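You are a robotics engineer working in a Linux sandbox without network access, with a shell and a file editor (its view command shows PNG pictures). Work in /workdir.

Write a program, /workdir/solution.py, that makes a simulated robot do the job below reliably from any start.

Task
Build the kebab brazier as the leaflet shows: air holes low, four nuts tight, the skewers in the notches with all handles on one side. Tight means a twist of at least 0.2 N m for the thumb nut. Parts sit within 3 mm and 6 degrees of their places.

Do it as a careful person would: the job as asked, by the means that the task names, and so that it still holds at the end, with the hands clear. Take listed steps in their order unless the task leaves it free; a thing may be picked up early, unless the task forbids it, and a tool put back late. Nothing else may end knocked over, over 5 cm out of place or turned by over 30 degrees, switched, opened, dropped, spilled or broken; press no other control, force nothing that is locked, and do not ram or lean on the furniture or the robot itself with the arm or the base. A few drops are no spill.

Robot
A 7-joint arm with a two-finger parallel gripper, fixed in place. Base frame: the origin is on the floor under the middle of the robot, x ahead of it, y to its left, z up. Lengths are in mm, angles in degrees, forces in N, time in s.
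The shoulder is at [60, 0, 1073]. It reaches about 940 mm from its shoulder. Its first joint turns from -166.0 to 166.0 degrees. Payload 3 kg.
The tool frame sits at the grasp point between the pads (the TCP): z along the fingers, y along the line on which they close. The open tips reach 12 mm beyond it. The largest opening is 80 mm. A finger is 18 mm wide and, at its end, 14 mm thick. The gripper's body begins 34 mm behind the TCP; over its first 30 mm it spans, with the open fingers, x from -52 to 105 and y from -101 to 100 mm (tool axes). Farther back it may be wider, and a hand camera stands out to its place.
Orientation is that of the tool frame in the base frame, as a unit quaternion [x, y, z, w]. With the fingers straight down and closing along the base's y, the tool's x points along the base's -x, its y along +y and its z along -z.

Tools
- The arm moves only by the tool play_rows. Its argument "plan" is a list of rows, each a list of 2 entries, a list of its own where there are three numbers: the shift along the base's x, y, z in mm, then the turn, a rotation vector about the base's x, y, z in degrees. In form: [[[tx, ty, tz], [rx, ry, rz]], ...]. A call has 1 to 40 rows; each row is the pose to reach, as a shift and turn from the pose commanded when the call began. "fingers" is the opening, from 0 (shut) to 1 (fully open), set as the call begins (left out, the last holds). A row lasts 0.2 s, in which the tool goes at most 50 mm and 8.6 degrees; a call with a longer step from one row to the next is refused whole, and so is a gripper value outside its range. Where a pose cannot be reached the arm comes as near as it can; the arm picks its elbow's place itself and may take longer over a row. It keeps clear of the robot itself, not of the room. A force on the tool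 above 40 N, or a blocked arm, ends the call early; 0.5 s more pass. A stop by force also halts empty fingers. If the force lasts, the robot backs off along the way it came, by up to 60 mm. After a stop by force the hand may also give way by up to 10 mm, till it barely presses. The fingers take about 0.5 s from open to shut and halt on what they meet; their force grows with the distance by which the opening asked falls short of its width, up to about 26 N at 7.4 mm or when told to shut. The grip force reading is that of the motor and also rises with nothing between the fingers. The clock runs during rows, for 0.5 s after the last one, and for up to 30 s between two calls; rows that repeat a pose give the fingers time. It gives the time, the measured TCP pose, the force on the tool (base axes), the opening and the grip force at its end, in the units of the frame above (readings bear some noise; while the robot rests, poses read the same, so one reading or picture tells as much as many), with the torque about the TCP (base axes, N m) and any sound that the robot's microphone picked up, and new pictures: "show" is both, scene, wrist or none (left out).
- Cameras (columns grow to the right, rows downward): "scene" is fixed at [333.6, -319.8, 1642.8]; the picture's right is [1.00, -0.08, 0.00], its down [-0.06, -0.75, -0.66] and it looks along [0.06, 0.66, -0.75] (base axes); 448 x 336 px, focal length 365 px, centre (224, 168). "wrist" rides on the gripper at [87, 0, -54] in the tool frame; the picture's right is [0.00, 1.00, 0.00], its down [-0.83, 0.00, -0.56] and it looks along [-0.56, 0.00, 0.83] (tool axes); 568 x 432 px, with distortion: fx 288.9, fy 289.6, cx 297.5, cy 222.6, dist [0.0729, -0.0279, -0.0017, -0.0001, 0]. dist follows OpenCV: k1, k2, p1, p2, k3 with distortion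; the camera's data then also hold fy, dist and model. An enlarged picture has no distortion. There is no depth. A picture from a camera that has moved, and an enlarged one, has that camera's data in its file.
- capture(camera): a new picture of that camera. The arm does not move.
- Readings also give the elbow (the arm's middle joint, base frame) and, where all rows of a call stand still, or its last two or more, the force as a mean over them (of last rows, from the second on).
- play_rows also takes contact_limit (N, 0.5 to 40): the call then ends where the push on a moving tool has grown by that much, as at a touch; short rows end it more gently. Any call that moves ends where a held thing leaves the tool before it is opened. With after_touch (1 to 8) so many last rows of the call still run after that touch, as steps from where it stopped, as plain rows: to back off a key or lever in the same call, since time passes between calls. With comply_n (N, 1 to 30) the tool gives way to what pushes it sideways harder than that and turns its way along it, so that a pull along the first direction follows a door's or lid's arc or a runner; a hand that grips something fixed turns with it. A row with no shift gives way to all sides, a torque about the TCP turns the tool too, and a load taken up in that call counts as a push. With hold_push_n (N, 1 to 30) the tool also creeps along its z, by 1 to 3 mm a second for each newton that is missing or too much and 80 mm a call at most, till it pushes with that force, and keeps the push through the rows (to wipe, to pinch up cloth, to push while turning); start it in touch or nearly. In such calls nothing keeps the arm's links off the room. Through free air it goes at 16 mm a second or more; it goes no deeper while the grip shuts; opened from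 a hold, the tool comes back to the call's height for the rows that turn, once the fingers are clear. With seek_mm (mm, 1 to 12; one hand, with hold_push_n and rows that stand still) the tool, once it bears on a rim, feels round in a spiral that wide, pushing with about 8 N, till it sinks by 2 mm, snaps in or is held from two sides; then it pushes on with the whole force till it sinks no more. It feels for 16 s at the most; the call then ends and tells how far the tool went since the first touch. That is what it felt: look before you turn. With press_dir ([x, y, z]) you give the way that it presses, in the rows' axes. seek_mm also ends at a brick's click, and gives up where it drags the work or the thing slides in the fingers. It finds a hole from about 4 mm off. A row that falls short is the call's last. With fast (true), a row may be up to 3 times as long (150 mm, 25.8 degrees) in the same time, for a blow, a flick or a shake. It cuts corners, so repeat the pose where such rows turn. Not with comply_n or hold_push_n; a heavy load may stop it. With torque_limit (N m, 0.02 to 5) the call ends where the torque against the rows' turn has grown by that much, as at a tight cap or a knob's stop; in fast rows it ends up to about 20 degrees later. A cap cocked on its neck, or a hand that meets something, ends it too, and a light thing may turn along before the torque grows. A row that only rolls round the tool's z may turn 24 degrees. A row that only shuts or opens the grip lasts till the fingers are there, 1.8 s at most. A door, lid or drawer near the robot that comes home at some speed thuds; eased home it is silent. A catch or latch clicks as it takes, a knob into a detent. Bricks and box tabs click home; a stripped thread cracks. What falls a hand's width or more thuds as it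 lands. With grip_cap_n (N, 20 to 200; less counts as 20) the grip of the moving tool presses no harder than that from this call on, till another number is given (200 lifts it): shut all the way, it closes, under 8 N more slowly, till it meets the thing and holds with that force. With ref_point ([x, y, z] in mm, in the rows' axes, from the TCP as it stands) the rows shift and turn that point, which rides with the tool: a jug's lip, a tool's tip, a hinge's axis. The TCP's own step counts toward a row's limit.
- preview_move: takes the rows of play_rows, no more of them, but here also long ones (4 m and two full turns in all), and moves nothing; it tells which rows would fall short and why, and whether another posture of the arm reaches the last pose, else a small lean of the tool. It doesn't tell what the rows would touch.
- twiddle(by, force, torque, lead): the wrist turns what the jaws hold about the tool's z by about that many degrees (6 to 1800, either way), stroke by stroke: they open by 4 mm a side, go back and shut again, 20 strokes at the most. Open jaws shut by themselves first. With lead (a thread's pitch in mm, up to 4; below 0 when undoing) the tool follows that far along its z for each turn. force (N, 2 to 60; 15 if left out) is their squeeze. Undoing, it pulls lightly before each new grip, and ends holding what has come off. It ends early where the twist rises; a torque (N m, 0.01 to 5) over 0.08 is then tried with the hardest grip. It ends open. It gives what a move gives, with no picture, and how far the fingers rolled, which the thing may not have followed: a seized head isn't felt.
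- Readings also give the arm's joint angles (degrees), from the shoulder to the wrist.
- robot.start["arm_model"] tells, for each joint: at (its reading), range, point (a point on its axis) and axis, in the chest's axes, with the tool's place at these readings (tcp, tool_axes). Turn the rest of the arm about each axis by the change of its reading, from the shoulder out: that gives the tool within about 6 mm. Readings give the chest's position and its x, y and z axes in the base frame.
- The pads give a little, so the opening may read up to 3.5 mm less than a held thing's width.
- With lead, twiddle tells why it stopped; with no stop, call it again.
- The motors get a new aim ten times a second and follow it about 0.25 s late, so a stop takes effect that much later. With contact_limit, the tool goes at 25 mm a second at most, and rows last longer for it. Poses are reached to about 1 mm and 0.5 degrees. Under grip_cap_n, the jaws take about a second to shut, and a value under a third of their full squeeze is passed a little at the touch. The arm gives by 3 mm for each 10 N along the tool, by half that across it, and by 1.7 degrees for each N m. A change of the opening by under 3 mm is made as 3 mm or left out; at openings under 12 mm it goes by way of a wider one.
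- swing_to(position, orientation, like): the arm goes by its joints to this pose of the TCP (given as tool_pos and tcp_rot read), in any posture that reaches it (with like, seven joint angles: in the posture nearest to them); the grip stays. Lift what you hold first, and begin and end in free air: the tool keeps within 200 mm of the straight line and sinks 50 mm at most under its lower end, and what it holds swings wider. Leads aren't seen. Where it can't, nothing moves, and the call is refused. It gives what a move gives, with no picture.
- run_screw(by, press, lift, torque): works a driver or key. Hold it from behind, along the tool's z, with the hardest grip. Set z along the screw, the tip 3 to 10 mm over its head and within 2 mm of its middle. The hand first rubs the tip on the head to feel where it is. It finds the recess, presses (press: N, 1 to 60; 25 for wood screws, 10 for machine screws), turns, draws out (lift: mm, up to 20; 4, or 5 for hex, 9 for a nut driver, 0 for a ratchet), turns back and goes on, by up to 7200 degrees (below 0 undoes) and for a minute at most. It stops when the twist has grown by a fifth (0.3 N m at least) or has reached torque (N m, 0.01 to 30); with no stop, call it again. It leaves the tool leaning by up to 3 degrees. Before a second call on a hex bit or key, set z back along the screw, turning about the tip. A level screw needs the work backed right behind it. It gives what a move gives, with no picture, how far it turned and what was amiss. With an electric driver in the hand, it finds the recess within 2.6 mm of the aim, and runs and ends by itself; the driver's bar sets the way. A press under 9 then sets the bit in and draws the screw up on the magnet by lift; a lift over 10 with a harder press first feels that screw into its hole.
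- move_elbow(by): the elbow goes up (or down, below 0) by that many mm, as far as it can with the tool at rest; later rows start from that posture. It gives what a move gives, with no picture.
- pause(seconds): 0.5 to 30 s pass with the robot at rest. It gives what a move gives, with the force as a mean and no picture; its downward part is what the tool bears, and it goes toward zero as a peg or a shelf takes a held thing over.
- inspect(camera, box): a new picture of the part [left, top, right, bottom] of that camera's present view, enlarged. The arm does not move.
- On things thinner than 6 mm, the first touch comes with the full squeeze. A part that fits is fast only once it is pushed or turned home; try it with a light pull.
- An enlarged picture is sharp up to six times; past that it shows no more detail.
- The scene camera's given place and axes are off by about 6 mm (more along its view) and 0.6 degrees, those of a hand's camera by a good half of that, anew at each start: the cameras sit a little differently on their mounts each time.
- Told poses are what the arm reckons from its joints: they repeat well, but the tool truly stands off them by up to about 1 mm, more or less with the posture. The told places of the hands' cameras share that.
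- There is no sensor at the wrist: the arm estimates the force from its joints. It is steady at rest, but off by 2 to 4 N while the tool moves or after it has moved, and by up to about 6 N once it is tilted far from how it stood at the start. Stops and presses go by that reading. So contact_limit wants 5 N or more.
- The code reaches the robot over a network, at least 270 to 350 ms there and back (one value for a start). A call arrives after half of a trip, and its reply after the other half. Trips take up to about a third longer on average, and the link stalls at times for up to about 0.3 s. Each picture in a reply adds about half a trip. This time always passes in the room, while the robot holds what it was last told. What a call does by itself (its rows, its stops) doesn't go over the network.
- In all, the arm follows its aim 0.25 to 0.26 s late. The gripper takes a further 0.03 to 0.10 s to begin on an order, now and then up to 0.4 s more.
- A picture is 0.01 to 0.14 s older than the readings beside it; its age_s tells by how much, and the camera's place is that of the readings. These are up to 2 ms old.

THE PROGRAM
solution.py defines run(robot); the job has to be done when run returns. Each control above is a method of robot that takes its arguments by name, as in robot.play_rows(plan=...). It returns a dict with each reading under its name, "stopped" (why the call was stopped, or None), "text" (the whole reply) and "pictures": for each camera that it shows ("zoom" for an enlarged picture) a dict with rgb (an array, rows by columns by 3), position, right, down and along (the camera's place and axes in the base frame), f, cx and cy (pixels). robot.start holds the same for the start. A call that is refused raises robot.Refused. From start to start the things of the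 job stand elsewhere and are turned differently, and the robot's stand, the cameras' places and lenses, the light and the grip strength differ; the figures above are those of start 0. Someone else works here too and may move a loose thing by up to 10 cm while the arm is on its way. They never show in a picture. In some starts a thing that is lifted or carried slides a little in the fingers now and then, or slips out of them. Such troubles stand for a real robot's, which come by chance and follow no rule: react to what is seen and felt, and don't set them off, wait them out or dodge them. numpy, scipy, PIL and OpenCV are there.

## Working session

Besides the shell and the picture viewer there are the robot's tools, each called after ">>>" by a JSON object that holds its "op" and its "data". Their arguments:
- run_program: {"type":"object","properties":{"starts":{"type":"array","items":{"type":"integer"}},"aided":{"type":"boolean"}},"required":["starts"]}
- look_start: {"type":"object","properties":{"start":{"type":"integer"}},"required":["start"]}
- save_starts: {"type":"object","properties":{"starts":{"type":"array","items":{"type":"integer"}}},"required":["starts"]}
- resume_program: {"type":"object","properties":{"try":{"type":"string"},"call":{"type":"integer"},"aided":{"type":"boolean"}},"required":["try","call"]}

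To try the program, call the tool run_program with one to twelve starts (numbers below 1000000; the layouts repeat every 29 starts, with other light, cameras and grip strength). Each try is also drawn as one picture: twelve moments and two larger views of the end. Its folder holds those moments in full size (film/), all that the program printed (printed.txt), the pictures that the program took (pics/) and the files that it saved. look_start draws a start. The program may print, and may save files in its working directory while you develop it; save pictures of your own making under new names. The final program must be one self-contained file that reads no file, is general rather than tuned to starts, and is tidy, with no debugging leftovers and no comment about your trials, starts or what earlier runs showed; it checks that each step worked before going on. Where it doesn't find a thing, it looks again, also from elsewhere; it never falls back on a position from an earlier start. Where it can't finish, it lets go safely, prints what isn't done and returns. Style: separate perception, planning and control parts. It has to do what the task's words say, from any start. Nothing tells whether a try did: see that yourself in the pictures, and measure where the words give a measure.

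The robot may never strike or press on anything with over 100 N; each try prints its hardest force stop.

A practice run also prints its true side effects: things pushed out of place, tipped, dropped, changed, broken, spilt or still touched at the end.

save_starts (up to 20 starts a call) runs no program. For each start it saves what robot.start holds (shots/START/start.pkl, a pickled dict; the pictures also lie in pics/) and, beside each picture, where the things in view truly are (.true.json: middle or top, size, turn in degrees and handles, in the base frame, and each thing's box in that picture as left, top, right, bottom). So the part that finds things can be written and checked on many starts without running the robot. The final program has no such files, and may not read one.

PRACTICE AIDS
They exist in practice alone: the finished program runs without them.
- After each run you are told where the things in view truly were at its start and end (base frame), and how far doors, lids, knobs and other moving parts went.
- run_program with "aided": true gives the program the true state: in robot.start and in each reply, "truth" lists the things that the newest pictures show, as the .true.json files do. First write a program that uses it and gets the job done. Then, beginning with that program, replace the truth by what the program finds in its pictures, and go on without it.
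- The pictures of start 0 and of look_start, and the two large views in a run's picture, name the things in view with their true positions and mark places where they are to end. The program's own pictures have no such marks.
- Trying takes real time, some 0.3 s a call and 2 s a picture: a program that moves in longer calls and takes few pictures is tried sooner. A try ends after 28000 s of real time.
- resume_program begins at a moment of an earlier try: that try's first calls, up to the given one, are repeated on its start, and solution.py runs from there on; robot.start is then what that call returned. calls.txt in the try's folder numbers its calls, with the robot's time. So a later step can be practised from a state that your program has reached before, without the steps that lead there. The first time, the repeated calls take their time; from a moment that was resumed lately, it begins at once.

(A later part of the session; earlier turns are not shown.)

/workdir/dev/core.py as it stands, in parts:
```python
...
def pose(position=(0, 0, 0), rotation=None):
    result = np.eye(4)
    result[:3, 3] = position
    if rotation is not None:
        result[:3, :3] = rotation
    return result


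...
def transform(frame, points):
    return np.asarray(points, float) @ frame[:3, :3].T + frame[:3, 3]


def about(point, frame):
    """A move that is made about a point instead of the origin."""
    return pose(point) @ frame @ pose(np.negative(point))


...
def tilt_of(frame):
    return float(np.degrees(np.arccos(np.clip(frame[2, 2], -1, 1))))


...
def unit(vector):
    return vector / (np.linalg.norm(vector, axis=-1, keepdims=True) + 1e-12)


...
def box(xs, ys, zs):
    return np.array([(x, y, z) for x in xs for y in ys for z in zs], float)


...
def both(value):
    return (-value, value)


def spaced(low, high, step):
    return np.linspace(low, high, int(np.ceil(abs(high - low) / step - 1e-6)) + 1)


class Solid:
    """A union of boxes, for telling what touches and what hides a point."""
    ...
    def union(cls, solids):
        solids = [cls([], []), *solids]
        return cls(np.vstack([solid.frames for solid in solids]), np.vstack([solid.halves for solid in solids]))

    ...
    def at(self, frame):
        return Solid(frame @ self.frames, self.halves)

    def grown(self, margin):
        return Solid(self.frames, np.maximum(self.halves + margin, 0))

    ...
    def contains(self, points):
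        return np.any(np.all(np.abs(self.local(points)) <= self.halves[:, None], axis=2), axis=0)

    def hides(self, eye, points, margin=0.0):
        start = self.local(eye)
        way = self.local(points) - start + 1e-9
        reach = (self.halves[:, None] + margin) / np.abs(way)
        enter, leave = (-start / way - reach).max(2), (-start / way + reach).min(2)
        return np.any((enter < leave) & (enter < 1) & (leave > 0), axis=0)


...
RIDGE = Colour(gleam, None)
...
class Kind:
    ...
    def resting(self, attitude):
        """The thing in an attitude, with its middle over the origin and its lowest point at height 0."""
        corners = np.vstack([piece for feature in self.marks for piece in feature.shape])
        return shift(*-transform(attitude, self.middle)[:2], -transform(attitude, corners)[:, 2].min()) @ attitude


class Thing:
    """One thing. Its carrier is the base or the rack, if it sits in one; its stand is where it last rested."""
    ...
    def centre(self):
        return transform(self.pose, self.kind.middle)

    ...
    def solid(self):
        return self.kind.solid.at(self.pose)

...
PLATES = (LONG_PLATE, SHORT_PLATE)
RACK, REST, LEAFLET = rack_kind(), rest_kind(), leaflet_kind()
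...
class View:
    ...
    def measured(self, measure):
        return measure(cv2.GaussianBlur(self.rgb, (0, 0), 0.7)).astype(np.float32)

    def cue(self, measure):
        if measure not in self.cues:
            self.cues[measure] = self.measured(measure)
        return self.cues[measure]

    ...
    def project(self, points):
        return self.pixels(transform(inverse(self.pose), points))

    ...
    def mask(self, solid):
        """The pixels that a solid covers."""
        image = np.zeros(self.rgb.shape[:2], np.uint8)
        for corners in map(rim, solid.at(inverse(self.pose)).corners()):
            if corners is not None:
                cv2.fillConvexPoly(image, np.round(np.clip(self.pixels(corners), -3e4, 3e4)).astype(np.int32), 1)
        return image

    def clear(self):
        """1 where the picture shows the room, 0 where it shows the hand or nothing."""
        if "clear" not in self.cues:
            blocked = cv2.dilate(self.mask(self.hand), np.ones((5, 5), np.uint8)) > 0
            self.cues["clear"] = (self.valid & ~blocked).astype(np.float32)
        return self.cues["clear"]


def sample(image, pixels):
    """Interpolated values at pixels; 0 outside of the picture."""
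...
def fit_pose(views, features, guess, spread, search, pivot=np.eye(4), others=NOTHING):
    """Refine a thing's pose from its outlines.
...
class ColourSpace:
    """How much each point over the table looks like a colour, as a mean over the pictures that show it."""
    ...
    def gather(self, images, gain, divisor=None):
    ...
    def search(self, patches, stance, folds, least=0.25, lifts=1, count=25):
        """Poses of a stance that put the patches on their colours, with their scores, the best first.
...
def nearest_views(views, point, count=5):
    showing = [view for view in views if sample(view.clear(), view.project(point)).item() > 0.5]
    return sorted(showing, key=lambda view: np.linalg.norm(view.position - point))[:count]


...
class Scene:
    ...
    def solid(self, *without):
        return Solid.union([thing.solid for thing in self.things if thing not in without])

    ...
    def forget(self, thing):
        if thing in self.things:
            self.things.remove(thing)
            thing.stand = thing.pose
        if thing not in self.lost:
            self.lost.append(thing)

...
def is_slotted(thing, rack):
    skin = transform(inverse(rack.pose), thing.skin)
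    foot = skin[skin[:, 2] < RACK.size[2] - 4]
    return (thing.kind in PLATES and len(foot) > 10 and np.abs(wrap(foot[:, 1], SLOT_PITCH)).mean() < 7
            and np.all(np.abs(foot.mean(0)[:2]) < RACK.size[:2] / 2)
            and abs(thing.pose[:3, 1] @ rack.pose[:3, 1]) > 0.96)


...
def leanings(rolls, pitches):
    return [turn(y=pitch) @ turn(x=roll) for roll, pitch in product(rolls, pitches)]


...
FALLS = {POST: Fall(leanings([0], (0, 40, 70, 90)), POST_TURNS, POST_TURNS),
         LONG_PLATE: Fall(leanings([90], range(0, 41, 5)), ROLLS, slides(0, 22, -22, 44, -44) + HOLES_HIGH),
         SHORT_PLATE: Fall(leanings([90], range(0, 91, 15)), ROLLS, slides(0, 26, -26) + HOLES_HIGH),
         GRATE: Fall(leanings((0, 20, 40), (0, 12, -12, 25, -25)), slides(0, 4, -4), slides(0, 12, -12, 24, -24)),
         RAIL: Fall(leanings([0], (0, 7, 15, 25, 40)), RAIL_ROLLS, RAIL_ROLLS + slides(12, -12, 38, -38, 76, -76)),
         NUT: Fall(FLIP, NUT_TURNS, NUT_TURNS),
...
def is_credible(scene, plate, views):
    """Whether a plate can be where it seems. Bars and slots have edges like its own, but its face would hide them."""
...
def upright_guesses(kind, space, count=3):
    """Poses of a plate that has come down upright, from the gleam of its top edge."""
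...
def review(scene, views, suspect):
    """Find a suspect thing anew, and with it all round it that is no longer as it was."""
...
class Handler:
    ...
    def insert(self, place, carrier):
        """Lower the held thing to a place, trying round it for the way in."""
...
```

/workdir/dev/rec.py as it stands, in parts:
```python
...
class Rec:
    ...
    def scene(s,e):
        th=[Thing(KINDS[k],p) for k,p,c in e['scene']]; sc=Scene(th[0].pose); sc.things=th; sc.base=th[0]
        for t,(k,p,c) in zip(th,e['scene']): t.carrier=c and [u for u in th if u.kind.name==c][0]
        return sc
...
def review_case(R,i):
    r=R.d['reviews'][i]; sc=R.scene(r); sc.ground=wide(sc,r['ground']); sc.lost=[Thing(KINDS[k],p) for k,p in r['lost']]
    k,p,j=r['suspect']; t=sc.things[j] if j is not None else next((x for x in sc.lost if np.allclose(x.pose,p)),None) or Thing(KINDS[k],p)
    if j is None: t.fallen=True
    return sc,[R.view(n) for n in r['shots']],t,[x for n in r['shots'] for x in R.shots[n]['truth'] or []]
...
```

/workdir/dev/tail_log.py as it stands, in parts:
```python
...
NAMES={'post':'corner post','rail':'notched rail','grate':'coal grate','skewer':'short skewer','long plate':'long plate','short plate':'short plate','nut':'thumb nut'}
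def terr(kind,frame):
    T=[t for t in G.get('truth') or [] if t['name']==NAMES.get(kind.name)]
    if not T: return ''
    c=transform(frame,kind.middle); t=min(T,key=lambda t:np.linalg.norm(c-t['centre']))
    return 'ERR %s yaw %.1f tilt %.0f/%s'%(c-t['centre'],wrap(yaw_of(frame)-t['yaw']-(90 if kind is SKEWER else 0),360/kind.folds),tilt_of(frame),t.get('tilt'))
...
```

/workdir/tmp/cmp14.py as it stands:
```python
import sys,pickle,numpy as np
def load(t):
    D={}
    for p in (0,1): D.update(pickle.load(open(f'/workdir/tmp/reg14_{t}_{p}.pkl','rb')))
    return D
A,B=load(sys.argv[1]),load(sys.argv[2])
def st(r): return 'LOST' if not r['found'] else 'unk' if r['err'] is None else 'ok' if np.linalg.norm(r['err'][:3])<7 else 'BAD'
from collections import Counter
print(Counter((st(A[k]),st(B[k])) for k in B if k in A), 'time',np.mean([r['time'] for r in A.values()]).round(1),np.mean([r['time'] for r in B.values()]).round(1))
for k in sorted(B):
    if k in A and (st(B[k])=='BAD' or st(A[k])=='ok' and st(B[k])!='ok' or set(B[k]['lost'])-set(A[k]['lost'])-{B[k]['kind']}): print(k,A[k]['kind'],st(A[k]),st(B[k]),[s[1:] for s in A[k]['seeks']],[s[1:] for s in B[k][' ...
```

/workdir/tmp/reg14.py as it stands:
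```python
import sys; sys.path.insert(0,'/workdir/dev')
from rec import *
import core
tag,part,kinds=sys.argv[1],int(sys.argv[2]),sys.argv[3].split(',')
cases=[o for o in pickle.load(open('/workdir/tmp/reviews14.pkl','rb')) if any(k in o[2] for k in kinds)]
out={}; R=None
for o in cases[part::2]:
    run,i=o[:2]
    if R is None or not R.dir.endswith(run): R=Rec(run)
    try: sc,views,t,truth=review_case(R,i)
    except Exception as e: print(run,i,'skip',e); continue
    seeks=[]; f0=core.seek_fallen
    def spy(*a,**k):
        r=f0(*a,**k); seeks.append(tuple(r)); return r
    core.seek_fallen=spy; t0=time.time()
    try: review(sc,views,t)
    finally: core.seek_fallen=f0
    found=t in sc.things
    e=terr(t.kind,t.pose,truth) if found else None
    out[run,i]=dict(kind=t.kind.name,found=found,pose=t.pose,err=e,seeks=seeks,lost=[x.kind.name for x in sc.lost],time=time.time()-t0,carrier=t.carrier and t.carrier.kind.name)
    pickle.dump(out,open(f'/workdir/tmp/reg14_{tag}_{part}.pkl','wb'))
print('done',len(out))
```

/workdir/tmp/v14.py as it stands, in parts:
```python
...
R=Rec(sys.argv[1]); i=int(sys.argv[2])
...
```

```bash
cd /workdir && for i in $(seq 57); do grep -q done tmp/reg14_v2b.log && break; sleep 10; done; cat tmp/reg14_v2.log tmp/reg14_v2b.log; python3 tmp/cmp14.py v1 v2
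```

```text
done 112
Counter({('ok', 'ok'): 129, ('LOST', 'LOST'): 9, ('BAD', 'BAD'): 7, ('LOST', 'ok'): 2, ('LOST', 'BAD'): 1}) time 9.1 15.2
('040_start71', 24) long plate BAD BAD [(213, 365), (91, 158)] [(213, 365), (91, 158)] [] []
('040_start71', 25) long plate BAD BAD [(76, 130), (110, 218)] [(76, 130), (110, 218)] [] []
('040_start71', 26) long plate BAD BAD [(251, 468), (135, 249)] [(251, 468), (135, 249)] [] []
('040_start71', 27) long plate BAD BAD [(37, 49)] [(37, 49)] [] []
('040_start71', 28) long plate BAD BAD [(189, 283)] [(189, 283)] [] []
('040_start71', 29) long plate BAD BAD [(76, 124)] [(76, 124)] [] []
('044_start124', 1) long plate LOST BAD [(55, 140)] [(250, 319)] ['long plate'] []
('052_start207', 8) long plate BAD BAD [(214, 317)] [(214, 317)] [] []
```

```bash
cd /workdir && grep -n -A22 "SETBACK" runs/054_start214/out.txt | cut -c1-150 | head -40; cat tmp/v14.py; python3 tmp/v14.py 054_start214 0
```

```text
73: 349 SETBACK #176 the long plate slipped out [array([-200.,    2.,  158.])]
74- 370 REVIEW #189 long plate
75- 370   base #189 484/641 [-0.1  0.2 -0. ]
76- 370   rack #189 2399/2752 [ 0.6 -1.2 -0.1]
77- 370   chk grate 2398/2857 [ 0.1 -0.2  0.   0.1] ERR [ 0.9 -0.3  0.3] yaw -0.1 tilt 0/0
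78- 370   chk short plate 177/268 [ 0.3 -0.  -0.4 -0.2] ERR [ 1.5 -1.4  0.8] yaw -0.3 tilt 1/0
79- 370   chk short plate 405/416 [-0.4  0.  -0.1  0. ] ERR [ 0.3 -0.8  0.8] yaw 0.3 tilt 1/0
80- 370   chk long plate 227/261 [-0.  -0.5  0.  -0.1] ERR [-1.3  0.9  0.8] yaw -0.2 tilt 0/0
81- 370   seek long plate 464/619
82- 370   chk long plate 156/686 [ 0.  -0.   6.4  0. ] ERR [-50.  153.9  -8.5] yaw 12.1 tilt 6/8
83- 370   chk long plate 77/309 [-0.  -4.4  0.   0.2] ERR [73.8 75.7  0.8] yaw 0.1 tilt 0/0
84- 370   chk long plate 343/810 [ 4.1  0.2  1.8 -0.1] ERR [-62.3 114.4  -8.2] yaw 12.0 tilt 2/8
85- 370   chk long plate 157/686 [-0.   0.   4.6  0. ] ERR [-49.6 153.   -8.3] yaw 12.1 tilt 5/8
86- 370   chk long plate 836/938 [ 0.1  0.1 -0.   0. ] ERR [ 0.  -0.8  0.4] yaw 0.0 tilt 8/8
87- 370   FOUND long plate [-210.   16.   44.] tilt 8 None ERR [ 0.  -0.8  0.4] yaw 0.0 tilt 8/8
88- 370 PLAN #189 seat long plate [-206.   16.   14.] -> [ 0. 55. 18.] w3 x27 p14 r1>p6 r0 t0 cost 1 open 23.0 16.0
89- 395   see #192 long plate 202/240 [-0.2 -0.   0.   0. ] ERR [ 0.2 -0.9  0.4] yaw 0.0 tilt 8/8
90- 398   see #194 long plate 278/330 [-0.  -0.4 -0.   0.1] ERR [ 0.4 -0.6  0.4] yaw 0.1 tilt 8/8
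91- 404   grasped 2.4
92- 412   base #202 258/335 [ 0.3  0.  -0. ]
93- 412   see #202 post 67/100 [ 0.4 -0.2  0.   0.1] ERR [0.2 0.3 0.8] yaw 0.1 tilt 0/0
94- 412   see #202 post 0/5 [0. 0. 0. 0.] ERR [-0.6 -0.3  0.8] yaw -0.1 tilt 0/0
95- 414   held #204 244/244 [-0.3  0.   0.1 -0.2 -0.3  0.2] ERR [-0.6 -1.1  0.8] yaw -0.1 tilt 0/0
import sys; sys.path.insert(0,'/workdir/dev')
from rec import *
np.set_printoptions(suppress=True,precision=1)
R=Rec(sys.argv[1]); i=int(sys.argv[2])
sc,views,t,truth=review_case(R,i)
print([ (x['name'],x['centre'],x.get('tilt'),x['yaw']) for x in truth if x['name']=='long plate'][:4])
print(t.centre,tilt_of(t.pose))
ims=[]
for v in views:
    im=np.clip(v.rgb*170,0,255).astype(np.uint8).copy()
    for f in t.kind.marks:
        pts,px,n=outline(v,f.shape,t.pose,sc.solid(t).grown(-1))
        off=find_edges(v,f.colour,px,n,4)
        for p,o in zip(px,off): cv2.circle(im,tuple(np.int32(np.round(p)).tolist()),1,(0,255,0) if np.isfinite(o) else (255,0,0),-1)
    ims.append(im); print(v.position-(0,0,740))
while len(ims)%2: ims.append(ims[0]*0)
Image.fromarray(np.vstack([np.hstack(ims[k:k+2]) for k in range(0,len(ims),2)])).save('tmp/a.png')
[('long plate', [318.0, 729.0, 775.0], 3, -24.0), ('long plate', [336.0, 770.0, 775.0], 0, -24.0), ('long plate', [318.0, 729.0, 775.0], 3, -24.0), ('long plate', [336.0, 770.0, 775.0], 0, -24.0)]
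[318.5 731.2 750.8] 0.0
[353.  756.2 315.9]
[388.3 647.9 315.4]
[269.7 590.2 315.2]
[208.6 701.4 315.3]
```

```bash
cd /workdir && cat > tmp/e30.py <<'E'
import sys; sys.path.insert(0,'/workdir/dev')
from rec import *
import core
np.set_printoptions(suppress=True,precision=1)
run,i=sys.argv[1].split(':'); R=Rec(run); print(len(R.d['reviews']))
for off in (True,False):
    f0=core.upright_guesses
    if off: core.upright_guesses=lambda *a:[]
    sc,views,t,truth=review_case(R,int(i)); review(sc,views,t); core.upright_guesses=f0
    print('without' if off else 'with',t in sc.things,t in sc.things and terr(t.kind,t.pose,truth),tilt_of(t.pose))
E
python3 tmp/e30.py 054_start214:1; python3 tmp/v14.py 054_start214 1
```

```text
2
without True [78.7 75.3  5.3  0. ] 29.6136594916196
with True [ 0.  -0.8  0.4  0. ] 8.398068202292528
[('long plate', [484.0, 411.0, 788.0], 0, -45.0), ('long plate', [385.0, 612.0, 784.0], 8, -36.0), ('long plate', [484.0, 411.0, 788.0], 0, -45.0), ('long plate', [385.0, 612.0, 784.0], 8, -36.0)]
[381.9 593.5 898.5] 2.5026698949883897
[446.2 661.4 315. ]
[465.  549.  315.4]
[337.6 510.4 315.1]
[295.9 630.9 314.8]
```

View /workdir/tmp/a.png

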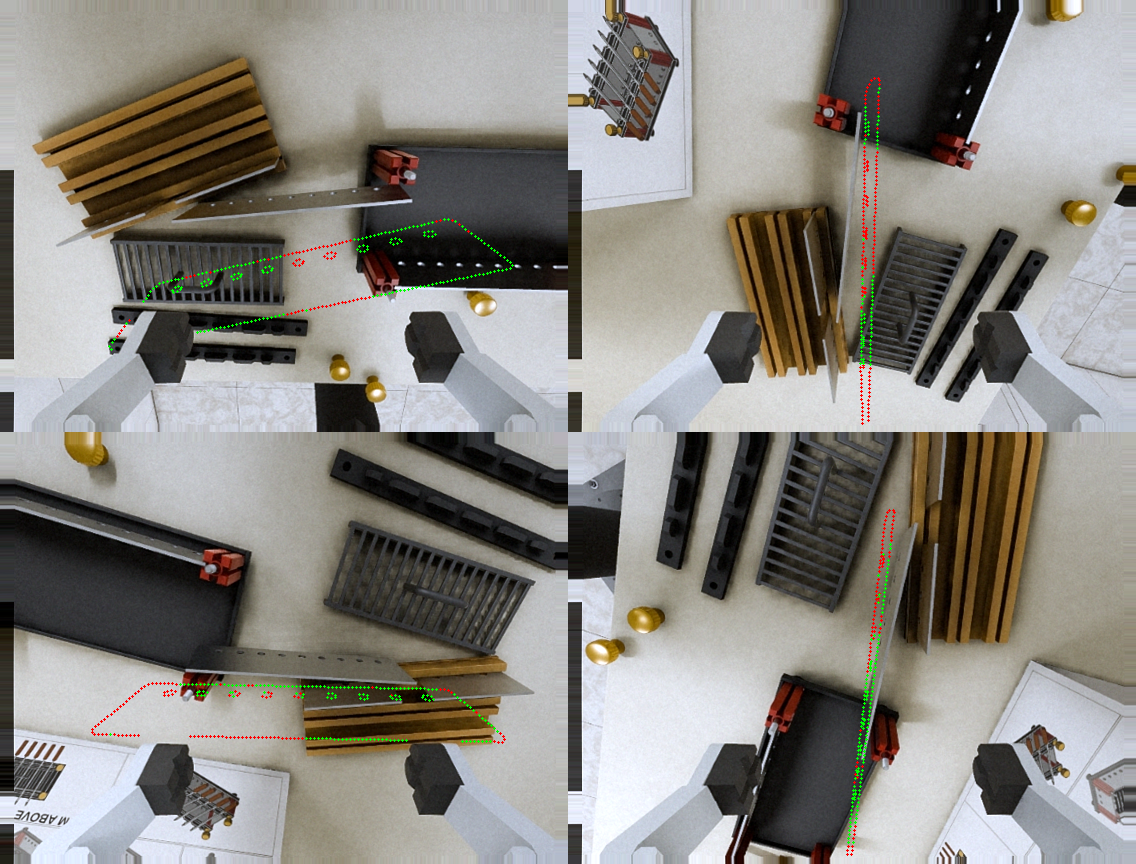

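```bash
cd /workdir && cat dev/rec.py | head -70; sed -n 92,104p src/20_parts.py; sed -n 120,219p src/30_camera.py; cat tmp/reg14_v2b.log; python3 tmp/cmp14.py v1 v2 | head -1;  python3 - <<'E'
import pickle,numpy as np
B={}
for p in (0,1): B.update(pickle.load(open(f'/workdir/tmp/reg14_v2_{p}.pkl','rb')))
def st(r): return 'LOST' if not r['found'] else 'unk' if r['err'] is None else 'ok' if np.linalg.norm(r['err'][:3])<7 else 'BAD'
print([(k[0][:3]+k[0][9:],k[1],st(r)) for k,r in sorted(B.items()) if st(r)!='ok'])
print(pickle.load(open('/workdir/tmp/reviews14.pkl','rb'))[:2])
E
```

```text
import sys; sys.path.insert(0,'/workdir/dev')
from off import *
from PIL import Image
KINDS={k.name:k for k in (BASE,POST,GRATE,RAIL,NUT,SKEWER,LONG_PLATE,SHORT_PLATE,RACK,REST,LEAFLET)}
NAMES['nut']='thumb nut'
class Rec:
    def __init__(s,run):
        s.dir=f'/workdir/runs/{run}'; s.d=pickle.load(open(s.dir+'/rec.pkl','rb')); s.shots={x['n']:x for x in s.d['shots']}; s.events=s.d['events']
        for e in s.events: e['n']=s.d['shots'][e['shot']]['n']
    def shot(s,n):
        import glob
        x=s.shots[n]; F=sorted((g for g in glob.glob(s.dir+'/pics/*.png') if '/000_' not in g),key=lambda g:int(g.split('/')[-1].split('_')[0])); f=F[len(F)-len(s.shots)+list(s.shots).index(n)]
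        return Shot(dict(x['pic'],rgb=np.array(Image.open(f).convert('RGB'))),x['tool'],x['opening'])
    def view(s,n):
        x=s.shot(n); return View(x.picture,s.d['corr'],s.d['bal'],finger_solid(x.opening).at(x.tool))
    def scene(s,e):
        th=[Thing(KINDS[k],p) for k,p,c in e['scene']]; sc=Scene(th[0].pose); sc.things=th; sc.base=th[0]
        for t,(k,p,c) in zip(th,e['scene']): t.carrier=c and [u for u in th if u.kind.name==c][0]
        return sc
def wide(sc,g):
    if len(g)==4: return g
    back=transform(inverse(sc.base.pose),np.c_[g,np.zeros(len(g))])[:,1].max()
    return transform(sc.base.pose,[(-688,back,0),(688,back,0),(688,-263,0),(-688,-263,0)])[:,:2]
def review_case(R,i):
    r=R.d['reviews'][i]; sc=R.scene(r); sc.ground=wide(sc,r['ground']); sc.lost=[Thing(KINDS[k],p) for k,p in r['lost']]
    k,p,j=r['suspect']; t=sc.things[j] if j is not None else next((x for x in sc.lost if np.allclose(x.pose,p)),None) or Thing(KINDS[k],p)
    if j is None: t.fallen=True
    return sc,[R.view(n) for n in r['shots']],t,[x for n in r['shots'] for x in R.shots[n]['truth'] or []]
def load_state(run,call):
    st=pickle.load(open(f'/workdir/runs/{run}/state{call}.pkl','rb')); start=pickle.load(open(f'/workdir/runs/{run}/rec.pkl','rb'))['start']
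    th=[Thing(KINDS[k],p) for k,p,c in st['things']]; sc=Scene(th[0].pose); sc.things=th; sc.base=th[0]; sc.ground=wide(sc,st['ground']); sc.table=st['table']
    for t,(k,p,c) in zip(th,st['things']): t.carrier=c and [u for u in th if u.kind.name==c][0]
    for t,extra in zip(th,st.get('extra',[])): t.__dict__.update(extra)
    return Planner(Kinematics(start),sc)
def plan_view(sc,out='/workdir/tmp/a.png',extra=(),k=1.0):
    pts=np.vstack([t.skin for t in sc.things])[:,:2]; lo=np.minimum(pts.min(0),0)-40; hi=pts.max(0)+40; im=np.full((*((hi-lo)*k).astype(int)[::-1],3),255,np.uint8)
    px=lambda p:np.int32(np.c_[p[:,0]-lo[0],hi[1]-p[:,1]]*k)
    for r in (500,650,800): cv2.circle(im,tuple(px(np.array([[60,0]]))[0].tolist()),int(r*k),(200,200,200))
    for s,col in [(t.solid,(0,0,255) if t.fallen else (0,0,0)) for t in sc.things]+[(e,(255,0,0)) for e in extra]:
        for c in s.corners(): cv2.polylines(im,[cv2.convexHull(px(c))],True,col)
    if out: cv2.imwrite(out,im)
    return im
def survey_case(run):
    import re
    R=Rec(run); first=int(re.search(r'(?:PLAN|SETBACK) #(\d+)',open(R.dir+'/out.txt').read()).group(1))
    ns=[n for n in R.shots if n<=first]; st=pickle.load(open(f'{R.dir}/state{first}.pkl','rb'))
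    truth={}
    for n in ns:
        for t in R.shots[n]['truth'] or []: truth[t['name'],tuple(np.round(t['centre']))]=t
    return R,[R.view(n) for n in ns],st,list(truth.values())
def any_survey(run):
    if run[:3] in('018','019'):
        corr,bal,B,things,st=pickle.load(open(f'/workdir/tmp/scene{run.split("start")[-1]}.pkl','rb'))
        shots=[Shot(*s) for s in pickle.load(open(f'/workdir/runs/{run}/survey.pkl','rb'))['shots']]
        return [View(x.picture,corr,bal,finger_solid(x.opening).at(x.tool)) for x in shots],B,st['truth']
    R,vs,st,T=survey_case(run); return vs,st['things'][0][1],T


def plate_kind(name, length, holes):
    solid = Solid.of((both(length / 2), both(1.25), (0, 60)))
    edge = box(both(length / 2), both(1.27), (59.9, 60))
    sheet = np.vstack([box(both(length / 2), both(1.27), (5, 60)), box(both(length / 2 - 2.5), both(1.27), [0])])
    row = Solid.of(*[((x - 3.5, x + 3.5), both(3.5), (8.5, 15.5)) for x in holes])
    holes = [transform(shift(x, 0, 12) @ turn(x=90), lathe((3.75, 0), sides=12)) for x in holes]
    top = Solid.of((both(length / 2), both(1.5), (59.5, 60.5)))
    return Kind(name, solid, [Feature([edge], STEEL), Feature([edge], MIRROR)], [Patch(row, HOLE), Patch(top, RIDGE)],
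                details=[Feature([edge], MIRROR), Feature([sheet], MIRROR)],
                marks=[Feature([sheet], MIRROR), Feature(holes, MIRROR)])

        return np.zeros(0)
    steps = np.arange(-np.ceil(reach) - 4, np.ceil(reach) + 4.1, 0.5)
    lines = pixels[:, None] + normals[:, None] * steps[None, :, None]
    if colour is MIRROR:
        slopes = gaussian_filter1d(sample(view.cue(logarithm), lines), 2.0, axis=1, order=1)
        drop = 7.0 * np.linalg.norm(slopes + 1.5 * (slopes - slopes.mean(2, keepdims=True)), axis=2)
    else:
        drop = -6.5 * gaussian_filter1d(sample(view.cue(colour.contrast), lines), 2.0, axis=1, order=1)
    usable = minimum_filter1d(sample(view.clear(), lines), 9, axis=1) > 0.99
    peaks = usable & (np.abs(steps) <= reach) & (drop >= np.roll(drop, 1, 1)) & (drop >= np.roll(drop, -1, 1))
    strength = np.where(peaks, drop, 0) * (1 - 0.4 * np.abs(steps) / reach)
    best = np.clip(strength.argmax(1), 8, len(steps) - 9)
    rows = np.arange(len(best))[:, None]
    found = strength.max(1) > 0.12

    # Colour ratios are not linear in the blur, so the edge itself is placed by plain intensity.
    window = sample(view.rgb, lines)[rows, best[:, None] + np.arange(-8, 9)]
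    contrast = unit(window[:, 2:5].mean(1) - window[:, 12:15].mean(1))
    slope = -gaussian_filter1d(np.einsum("nsc,nc->ns", window, contrast), 1.4, axis=1, order=1)
    peak = slope[:, 5:12].argmax(1) + 5
    before, at, after = slope[rows, peak[:, None] + np.arange(-1, 2)].T
    fraction = np.clip(0.5 * (before - after) / np.minimum(before - 2 * at + after, -1e-6), -1, 1)
    return np.where(found, steps[best] + 0.5 * (peak - 8 + fraction), np.nan)


Edges = namedtuple("Edges", "points pixels normals")


class Fit(namedtuple("Fit", "pose count tried")):
    """A pose, with the number of outline points that agree with it and of those that should show."""

    @property
    def support(self):
        return self.count / max(self.tried, 1)


def merit(fit):
    return fit.count * fit.support ** 2


def match_outline(view, features, frame, reach, others=NOTHING):
    """The edges near the expected outlines, and the number of outline points that were tried."""
    matches, tried = [], 0
    for feature in features:
        points, pixels, normals = outline(view, feature.shape, frame, others)
        offsets = find_edges(view, feature.colour, pixels, normals, reach)
        good = np.isfinite(offsets)
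        matches.append((points[good], (pixels + normals * offsets[:, None])[good], normals[good]))
        tried += len(points)
    return Edges(*map(np.vstack, zip(*matches))), tried


def edge_errors(view, to_camera, edges):
    return np.sum((view.pixels(transform(to_camera, edges.points)) - edges.pixels) * edges.normals, axis=1)


def robust_solve(errors, start, spread, scale, rounds=4):
    """Gauss-Newton with outliers weighted down and a prior of that spread about zero."""
    values = np.array(start, float)
    prior = 1.0 / np.asarray(spread, float) ** 2
    error = errors(values)
    jacobian = np.stack([(errors(values + 0.01 * axis) - error) / 0.01 for axis in np.eye(len(values))], 1)
    for _ in range(rounds):
        weighted = jacobian.T / (1 + (error / scale) ** 2) ** 2 / max(scale, 1.0) ** 2
        values -= np.linalg.solve(weighted @ jacobian + np.diag(prior), weighted @ error + prior * values)
        error = errors(values)
    return values


def fit_pose(views, features, guess, spread, search, pivot=np.eye(4), others=NOTHING):
    """Refine a thing's pose from its outlines.

    spread is the expected error of the guess along and about the axes of pivot (a frame on the
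    thing), 0 where it is exact. search is how far off, in mm, the outline may lie at first.
    """
    spread = np.asarray(spread, float)
    free = spread > 0

    def moved(values):
        step = np.zeros(6)
        step[free] = values
        return guess @ pivot @ nudge(step) @ inverse(pivot)

    def errors(values):
        frame = moved(values)
        return np.concatenate([edge_errors(view, camera @ frame, edges)
                               for view, camera, (edges, _) in zip(views, cameras, matches)])

    cameras = [inverse(view.pose) for view in views]
    grains = [view.pixel_size(transform(guess, pivot[:3, 3])) for view in views]
    finest = min(grains, default=1.0)
    values = np.zeros(free.sum())
    for reach in np.geomspace(max(search / finest, 3.0), 2.5, 2 + int(np.log2(1 + search / finest))):
        matches = [match_outline(view, features, moved(values), max(reach * finest / grain, 2.5), others)
                   for view, grain in zip(views, grains)]
        tried = sum(count for _, count in matches)
        if sum(len(edges.points) for edges, _ in matches) < 6:
            return Fit(guess, 0, tried)
        values = robust_solve(errors, values, spread[free], max(0.55 * reach, 0.8))
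    return Fit(moved(values), int(np.sum(np.abs(errors(values)) < max(1.2, 0.7 / finest))), tried)
Counter({('ok', 'ok'): 129, ('LOST', 'LOST'): 9, ('BAD', 'BAD'): 7, ('LOST', 'ok'): 2, ('LOST', 'BAD'): 1}) time 9.1 15.2
[('04071', 24, 'BAD'), ('04071', 25, 'BAD'), ('04071', 26, 'BAD'), ('04071', 27, 'BAD'), ('04071', 28, 'BAD'), ('04071', 29, 'BAD'), ('044124', 1, 'BAD'), ('052207', 2, 'LOST'), ('052207', 3, 'LOST'), ('052207', 4, 'LOST'), ('052207', 5, 'LOST'), ('052207', 6, 'LOST'), ('052207', 7, 'LOST'), ('052207', 8, 'BAD'), ('052207', 9, 'LOST'), ('052207', 10, 'LOST'), ('052207', 11, 'LOST'), ('053233', 3, 'LOST'), ('053233', 4, 'BAD'), ('053233', 5, 'BAD'), ('053233', 6, 'LOST'), ('053233', 7, 'BAD'), ('053233', 8, 'BAD'), ('053233', 9, 'LOST'), ('053233', 10, 'LOST'), ('053233', 11, 'LOST'), ('053233', 12, 'BAD'), ('053233', 13, 'BAD'), ('053233', 14, 'LOST'), ('053233', 15, 'BAD'), ('053234', 7, 'BAD'), ('053238', 0, 'LOST'), ('053238', 1, 'BAD'), ('053238', 2, 'BAD'), ('053238', 3, 'LOST'), ('053239', 2, 'BAD'), ('053239', 4, 'LOST'), ('053239', 6, 'LOST'), ('053239', 8, 'LOST'), ('053239', 10, 'BAD')]
[('040_start62', 0, 'grate', 0, 0.0), ('040_start62', 1, 'rail', 0, 0.0)]
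```

```bash
cd /workdir && cat > tmp/up15.py <<'E'
import sys; sys.path.insert(0,'/workdir/dev')
from rec import *
import core
part=int(sys.argv[1])
cases=[o for o in pickle.load(open('/workdir/tmp/reviews14.pkl','rb')) if 'plate' in o[2]]+[('054_start214',1)]
out=[]; R=None
def stats(scene,kind,f,views):
    plate=Thing(kind,f.pose); views=nearest_views(views,plate.centre); others=scene.solid().grown(-1)
    face=transform(plate.pose,box(spaced(*both(kind.size[0]/2-6),2.5),[0],spaced(21,54,2.5))); rel=[]
    top=transform(plate.pose,box(spaced(*both(kind.size[0]/2-2),2.5),[0],[60])); gl=[]
    for view in views:
        facing=np.abs(unit(face-view.position)@plate.pose[:3,1])>0.3
        px=view.project(face[facing&~others.hides(view.position,face,2.0)]); rel+=list(sample(view.cue(relief),px)[sample(view.clear(),px)>0.99])
        px=view.project(top[~others.hides(view.position,top,2.0)]); gl+=list(sample(view.cue(gleam),px)[sample(view.clear(),px)>0.99])
    sup=[fit_pose(views,[ft],f.pose,(1,1,1,.5,.3,.3),1.5,pose(kind.middle),others)[1:] for ft in kind.features+kind.marks]
    return dict(face=np.mean(np.array(rel)>0.08) if rel else 0,nface=len(rel),gleam=np.mean(gl) if gl else 0,sup=sup,slot=is_slotted(plate,scene.rack),cred=is_credible(scene,plate,views))
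def probe(scene,kind,space,hints=(),tries=5):
    if kind in PLATES:
        others=scene.solid().grown(-1); middle=kind.patches[0].solid.frames[:,:3,3].mean(0); swing=float(np.clip(1200/kind.size.max(),6,25))
        def fit(start,search):
            found=fit_pose(nearest_views(space.views,transform(start,middle)),kind.marks,start,(7,7,7,15,swing,swing),search,pose(middle),others)
            skin=transform(found.pose,kind.skin); sunk=(skin[:,2]<scene.table-6)|others.grown(-2).contains(skin)
            return found if sunk.mean()<0.1 else found._replace(count=0)
        G=upright_guesses(kind,space)
        for g in range(0,len(G),9):
            f=max((fit(h,5) for h in G[g:g+9]),key=merit)
            if f.count<30: continue
            f=max((fit(f.pose@about(middle,c),4) for c in FALLS[kind].likenesses),key=merit)
            out.append(dict(case=(run,i),kind=kind.name,rank=g//9,pose=f.pose,fit=f[1:],tilt=tilt_of(f.pose),err=terr(kind,f.pose,truth),**stats(scene,kind,f,space.views)))
    raise StopIteration
core.seek_fallen=probe
for o in cases[part::2]:
    run,i=o[:2]
    if R is None or not R.dir.endswith(run): R=Rec(run)
    try: sc,views,t,truth=review_case(R,i)
    except Exception: continue
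    try: review(sc,views,t)
    except StopIteration: pass
    pickle.dump(out,open(f'/workdir/tmp/up15_{part}.pkl','wb'))
print('done')
E
pkill -f reg14.py; for p in 0 1; do (nohup python3 tmp/up15.py $p > tmp/up15_$p.log 2>&1 &); done; sleep 60; cat tmp/up15_?.log; python3 tmp/v14.py 053_start233 3
```

```text
[('long plate', [518.0, 378.0, 788.0], 0, -45.0), ('long plate', [441.0, 618.0, 789.0], 15, -37.0), ('long plate', [518.0, 378.0, 788.0], 0, -45.0), ('long plate', [441.0, 618.0, 789.0], 15, -37.0)]
[458.2 566.3 898. ] 2.543239894857599
[530.2 623.3 307.5]
[530.9 511.9 308.3]
[403.3 492.9 307.5]
[380.2 614.6 308. ]
```

View /workdir/tmp/a.png

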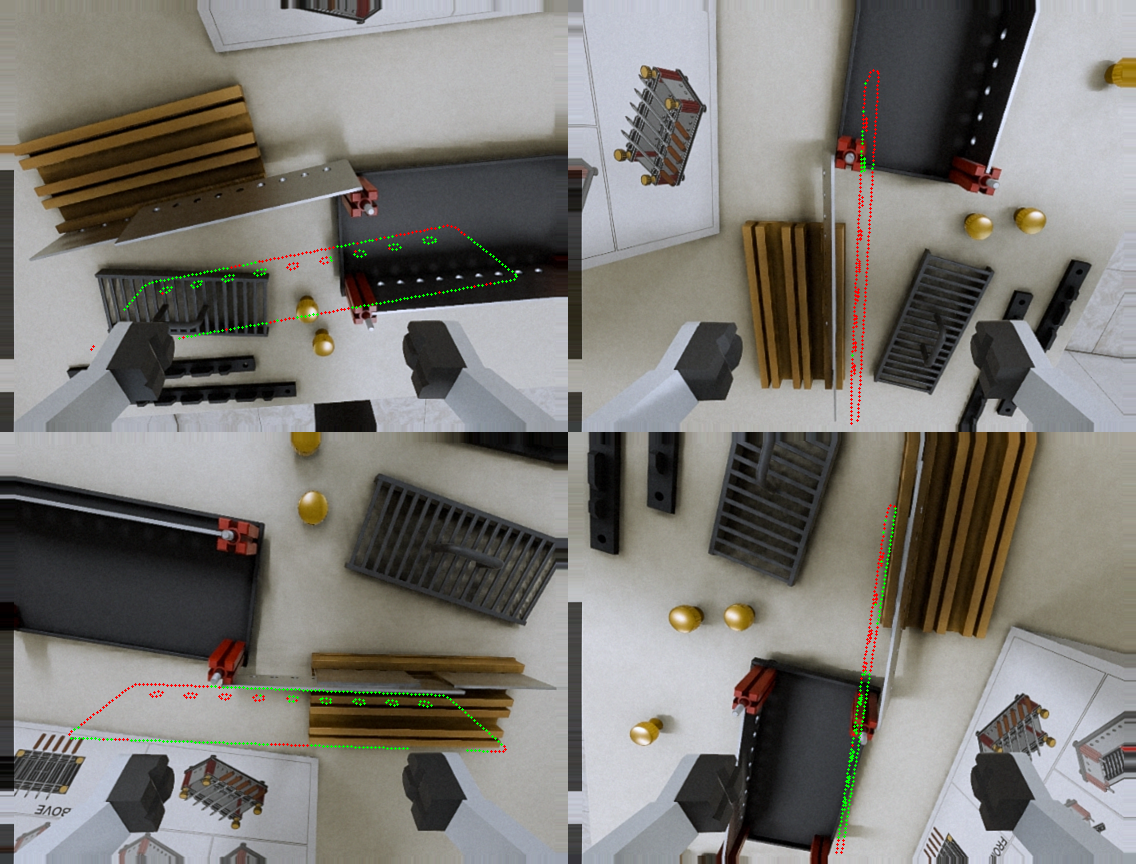

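```bash
cd /workdir && sed -n 14,62p src/20_parts.py; cat > tmp/e31.py <<'E'
import sys; sys.path.insert(0,'/workdir/dev')
from rec import *
import core
np.set_printoptions(suppress=True,precision=1)
def vol(self,colour,mode):
    if mode==0: known=Solid.union(t.solid.grown(2) for t in self.known if t.kind is LEAFLET or colour in t.kind.colours)
    else:
        known=Solid.union([t.solid.grown(2) for t in self.known if t.kind is LEAFLET]+[p.solid.grown(mode).at(t.pose) for t in self.known for p in t.kind.patches if p.colour is colour])
    images=[view.measured(colour.likeness)*view.clear()*(1-view.mask(known)) for view in self.views]
    self.volumes[colour]=self.gather(images,255*20.0,self.coverage)
for a in sys.argv[1:]:
    run,i=a.split(':'); R=Rec(run.replace('_','_start')); sc,views,t,truth=review_case(R,int(i)); kind=t.kind; sc.forget(t)
    space=ColourSpace(views,np.r_[t.centre[:2],sc.table],330,140,known=sc.things,quorum=2.5)
    print(a,[(x['centre'],x.get('tilt')) for x in truth if x['name']==NAMES[kind.name]][:2])
    for mode in (0,1.0):
        vol(space,RIDGE,mode)
        G=sorted([g for att in leanings([0],range(0,25,4)) for g in space.search(kind.patches[1:],kind.resting(att),1,0.15,lifts=8,count=3)],key=lambda e:-e[0])
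        print('  ',mode,[(round(s,2),round(tilt_of(g)),terr(kind,g,truth).round().astype(int).tolist()) for s,g in G[:5]])
E
python3 tmp/e31.py 053_233:3 053_238:0 053_239:1 044_124:0 044_124:1 040_71:23 040_71:24 054_214:1
```

```text
TOLERANCE = 3.0


class Kind:
    """What one kind of thing takes up, and what shows of it.

    Its features show over the table, its details over the base, and its marks when it has fallen.
    """

    def __init__(self, name, solid, features, patches, folds=2, stances=(np.eye(4),), details=None, marks=None):
        self.name = name
        self.solid = solid
        self.features = features
        self.details = details or features
        self.marks = marks or features
        self.patches = patches
        self.colours = [patch.colour for patch in patches]
        self.folds = folds
        self.stances = list(stances)
        corners = np.vstack(solid.corners())
        self.middle = (corners.min(0) + corners.max(0)) / 2
        self.size = np.ptp(corners, axis=0)
        self.skin = solid.skin(10.0 if self.size.max() > 300 else 5.0)

    def twins(self, frame):
        """The poses in which the thing looks the same."""
        return [frame @ turn(z=360 * index / self.folds) for index in range(self.folds)]

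    def resting(self, attitude):
        """The thing in an attitude, with its middle over the origin and its lowest point at height 0."""
        corners = np.vstack([piece for feature in self.marks for piece in feature.shape])
        return shift(*-transform(attitude, self.middle)[:2], -transform(attitude, corners)[:, 2].min()) @ attitude


class Thing:
    """One thing. Its carrier is the base or the rack, if it sits in one; its stand is where it last rested."""

    def __init__(self, kind, frame, carrier=None):
        self.kind = kind
        self.pose = self.home = self.stand = frame
        self.carrier = carrier
        self.fallen = self.tight = False
        self.failed_grips = []

    @property
    def centre(self):
        return transform(self.pose, self.kind.middle)

    @property
053_233:3 [([518.0, 378.0, 788.0], 0), ([441.0, 618.0, 789.0], 15)]
   0 [(0.4, 4, [-35, 53, -11, 0]), (0.38, 0, [-24, 45, -11, -1]), (0.37, 0, [-14, 69, -19, 1]), (0.37, 0, [-19, 60, -3, -1]), (0.36, 8, [-41, 77, -4, -5])]
   1.0 [(0.52, 4, [-40, 21, -3, 0]), (0.49, 0, [-21, 7, -3, -1]), (0.49, 4, [-28, 13, -11, 0]), (0.48, 16, [-35, 14, 9, -1]), (0.48, 24, [-35, 12, 22, -3])]
053_238:0 [([455.0, 557.0, 793.0], 1), ([443.0, 677.0, 775.0], 0)]
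   0 [(0.52, 0, [4, -5, 1, 1]), (0.49, 4, [-12, 14, -8, -1]), (0.47, 4, [-5, 4, 0, -1]), (0.45, 20, [-9, 5, 11, -2]), (0.45, 8, [-7, 3, 15, 1])]
   1.0 [(0.47, 4, [-35, 31, 0, -1]), (0.47, 4, [-12, 14, -8, -1]), (0.44, 8, [-11, 7, 7, 0]), (0.43, 12, [-2, -1, 14, -1]), (0.43, 20, [-9, 5, 11, -2])]
053_239:1 [([300.0, 729.0, 775.0], 0), ([467.0, 518.0, 788.0], 0)]
   0 [(0.74, 0, [-1, 9, -2, 2]), (0.73, 4, [-1, 3, 1, -1]), (0.69, 8, [1, -16, -4, 0]), (0.69, 0, [98, -54, 11, -2]), (0.66, 12, [0, -8, -1, 0])]
   1.0 [(0.74, 0, [-1, 9, -2, 2]), (0.72, 4, [-1, 3, 1, -1]), (0.69, 0, [98, -54, 11, -2]), (0.68, 8, [1, -16, -4, 0]), (0.66, 12, [1, -14, -1, -1])]
044_124:0 [([449.0, 606.0, 792.0], 14), ([449.0, 721.0, 775.0], 0)]
   0 [(0.48, 0, [15, -23, 2, 0]), (0.45, 0, [17, -25, -6, 1]), (0.45, 4, [19, -27, 2, 0]), (0.45, 8, [0, -11, -7, 1]), (0.38, 8, [-7, -3, 1, 1])]
   1.0 [(0.62, 4, [-34, 21, -6, 0]), (0.58, 0, [-23, 9, -6, 0]), (0.57, 0, [15, -23, 2, 0]), (0.54, 8, [15, -23, -7, 1]), (0.54, 8, [-27, 14, -7, 1])]
044_124:1 [([449.0, 606.0, 792.0], 14), ([449.0, 721.0, 775.0], 0)]
   0 [(0.37, 24, [10, -45, 19, 24]), (0.35, 4, [11, -21, 2, 4]), (0.34, 0, [10, -20, 2, 1]), (0.34, 0, [-77, -28, -5, -2]), (0.33, 8, [-65, 54, -7, -11])]
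   1.0 [(0.47, 0, [7, -18, 2, 1]), (0.42, 4, [11, -22, 2, -2]), (0.4, 0, [-22, 12, -6, 1]), (0.37, 8, [20, -26, -7, -1]), (0.37, 24, [10, -45, 19, 24])]
040_71:23 [([518.0, 448.0, 788.0], 0), ([389.0, 753.0, 852.0], 90)]
   0 [(0.28, 8, [-142, -98, -60, -88]), (0.27, 0, [-25, -91, -50, -87]), (0.27, 4, [31, -42, -75, -89]), (0.26, 24, [-134, -86, -42, -74]), (0.25, 20, [-132, -102, -24, -82])]
   1.0 [(0.34, 8, [8, -58, -44, 90]), (0.31, 0, [-8, -43, -42, -89]), (0.31, 4, [44, -97, -35, 89]), (0.3, 0, [15, -65, -34, -90]), (0.3, 0, [-13, -103, -50, -88])]
040_71:24 [([518.0, 448.0, 788.0], 0), ([389.0, 753.0, 852.0], 90)]
   0 [(0.33, 0, [25, -74, -42, -89]), (0.31, 20, [-124, -86, -40, -77]), (0.31, 4, [31, -80, -43, 89]), (0.3, 0, [-8, -66, -66, -90]), (0.3, 0, [15, -86, -74, -90])]
   1.0 [(0.38, 0, [42, -91, -42, -89]), (0.33, 4, [-29, -85, -51, -89]), (0.32, 8, [10, -59, -44, 90]), (0.31, 8, [52, -101, -44, -89]), (0.31, 4, [39, -87, -43, -89])]
054_214:1 [([484.0, 411.0, 788.0], 0), ([385.0, 612.0, 784.0], 8)]
   0 [(0.62, 8, [-1, 0, 1, 0]), (0.45, 4, [-11, 6, 2, 1]), (0.45, 0, [-56, 88, -13, 12]), (0.44, 0, [-54, 83, -5, 12]), (0.43, 0, [-40, 75, 3, 12])]
   1.0 [(0.67, 8, [-1, 0, 1, 0]), (0.44, 4, [-11, 6, 2, 1]), (0.44, 0, [-56, 88, -13, 12]), (0.43, 0, [-40, 75, 3, 12]), (0.42, 0, [-54, 83, -5, 12])]
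```

```bash
cd /workdir && for i in $(seq 57); do [ $(cat tmp/up15_?.log | grep -c done) = 2 ] && break; sleep 10; done; cat tmp/up15_?.log
```

```text
done
done
```

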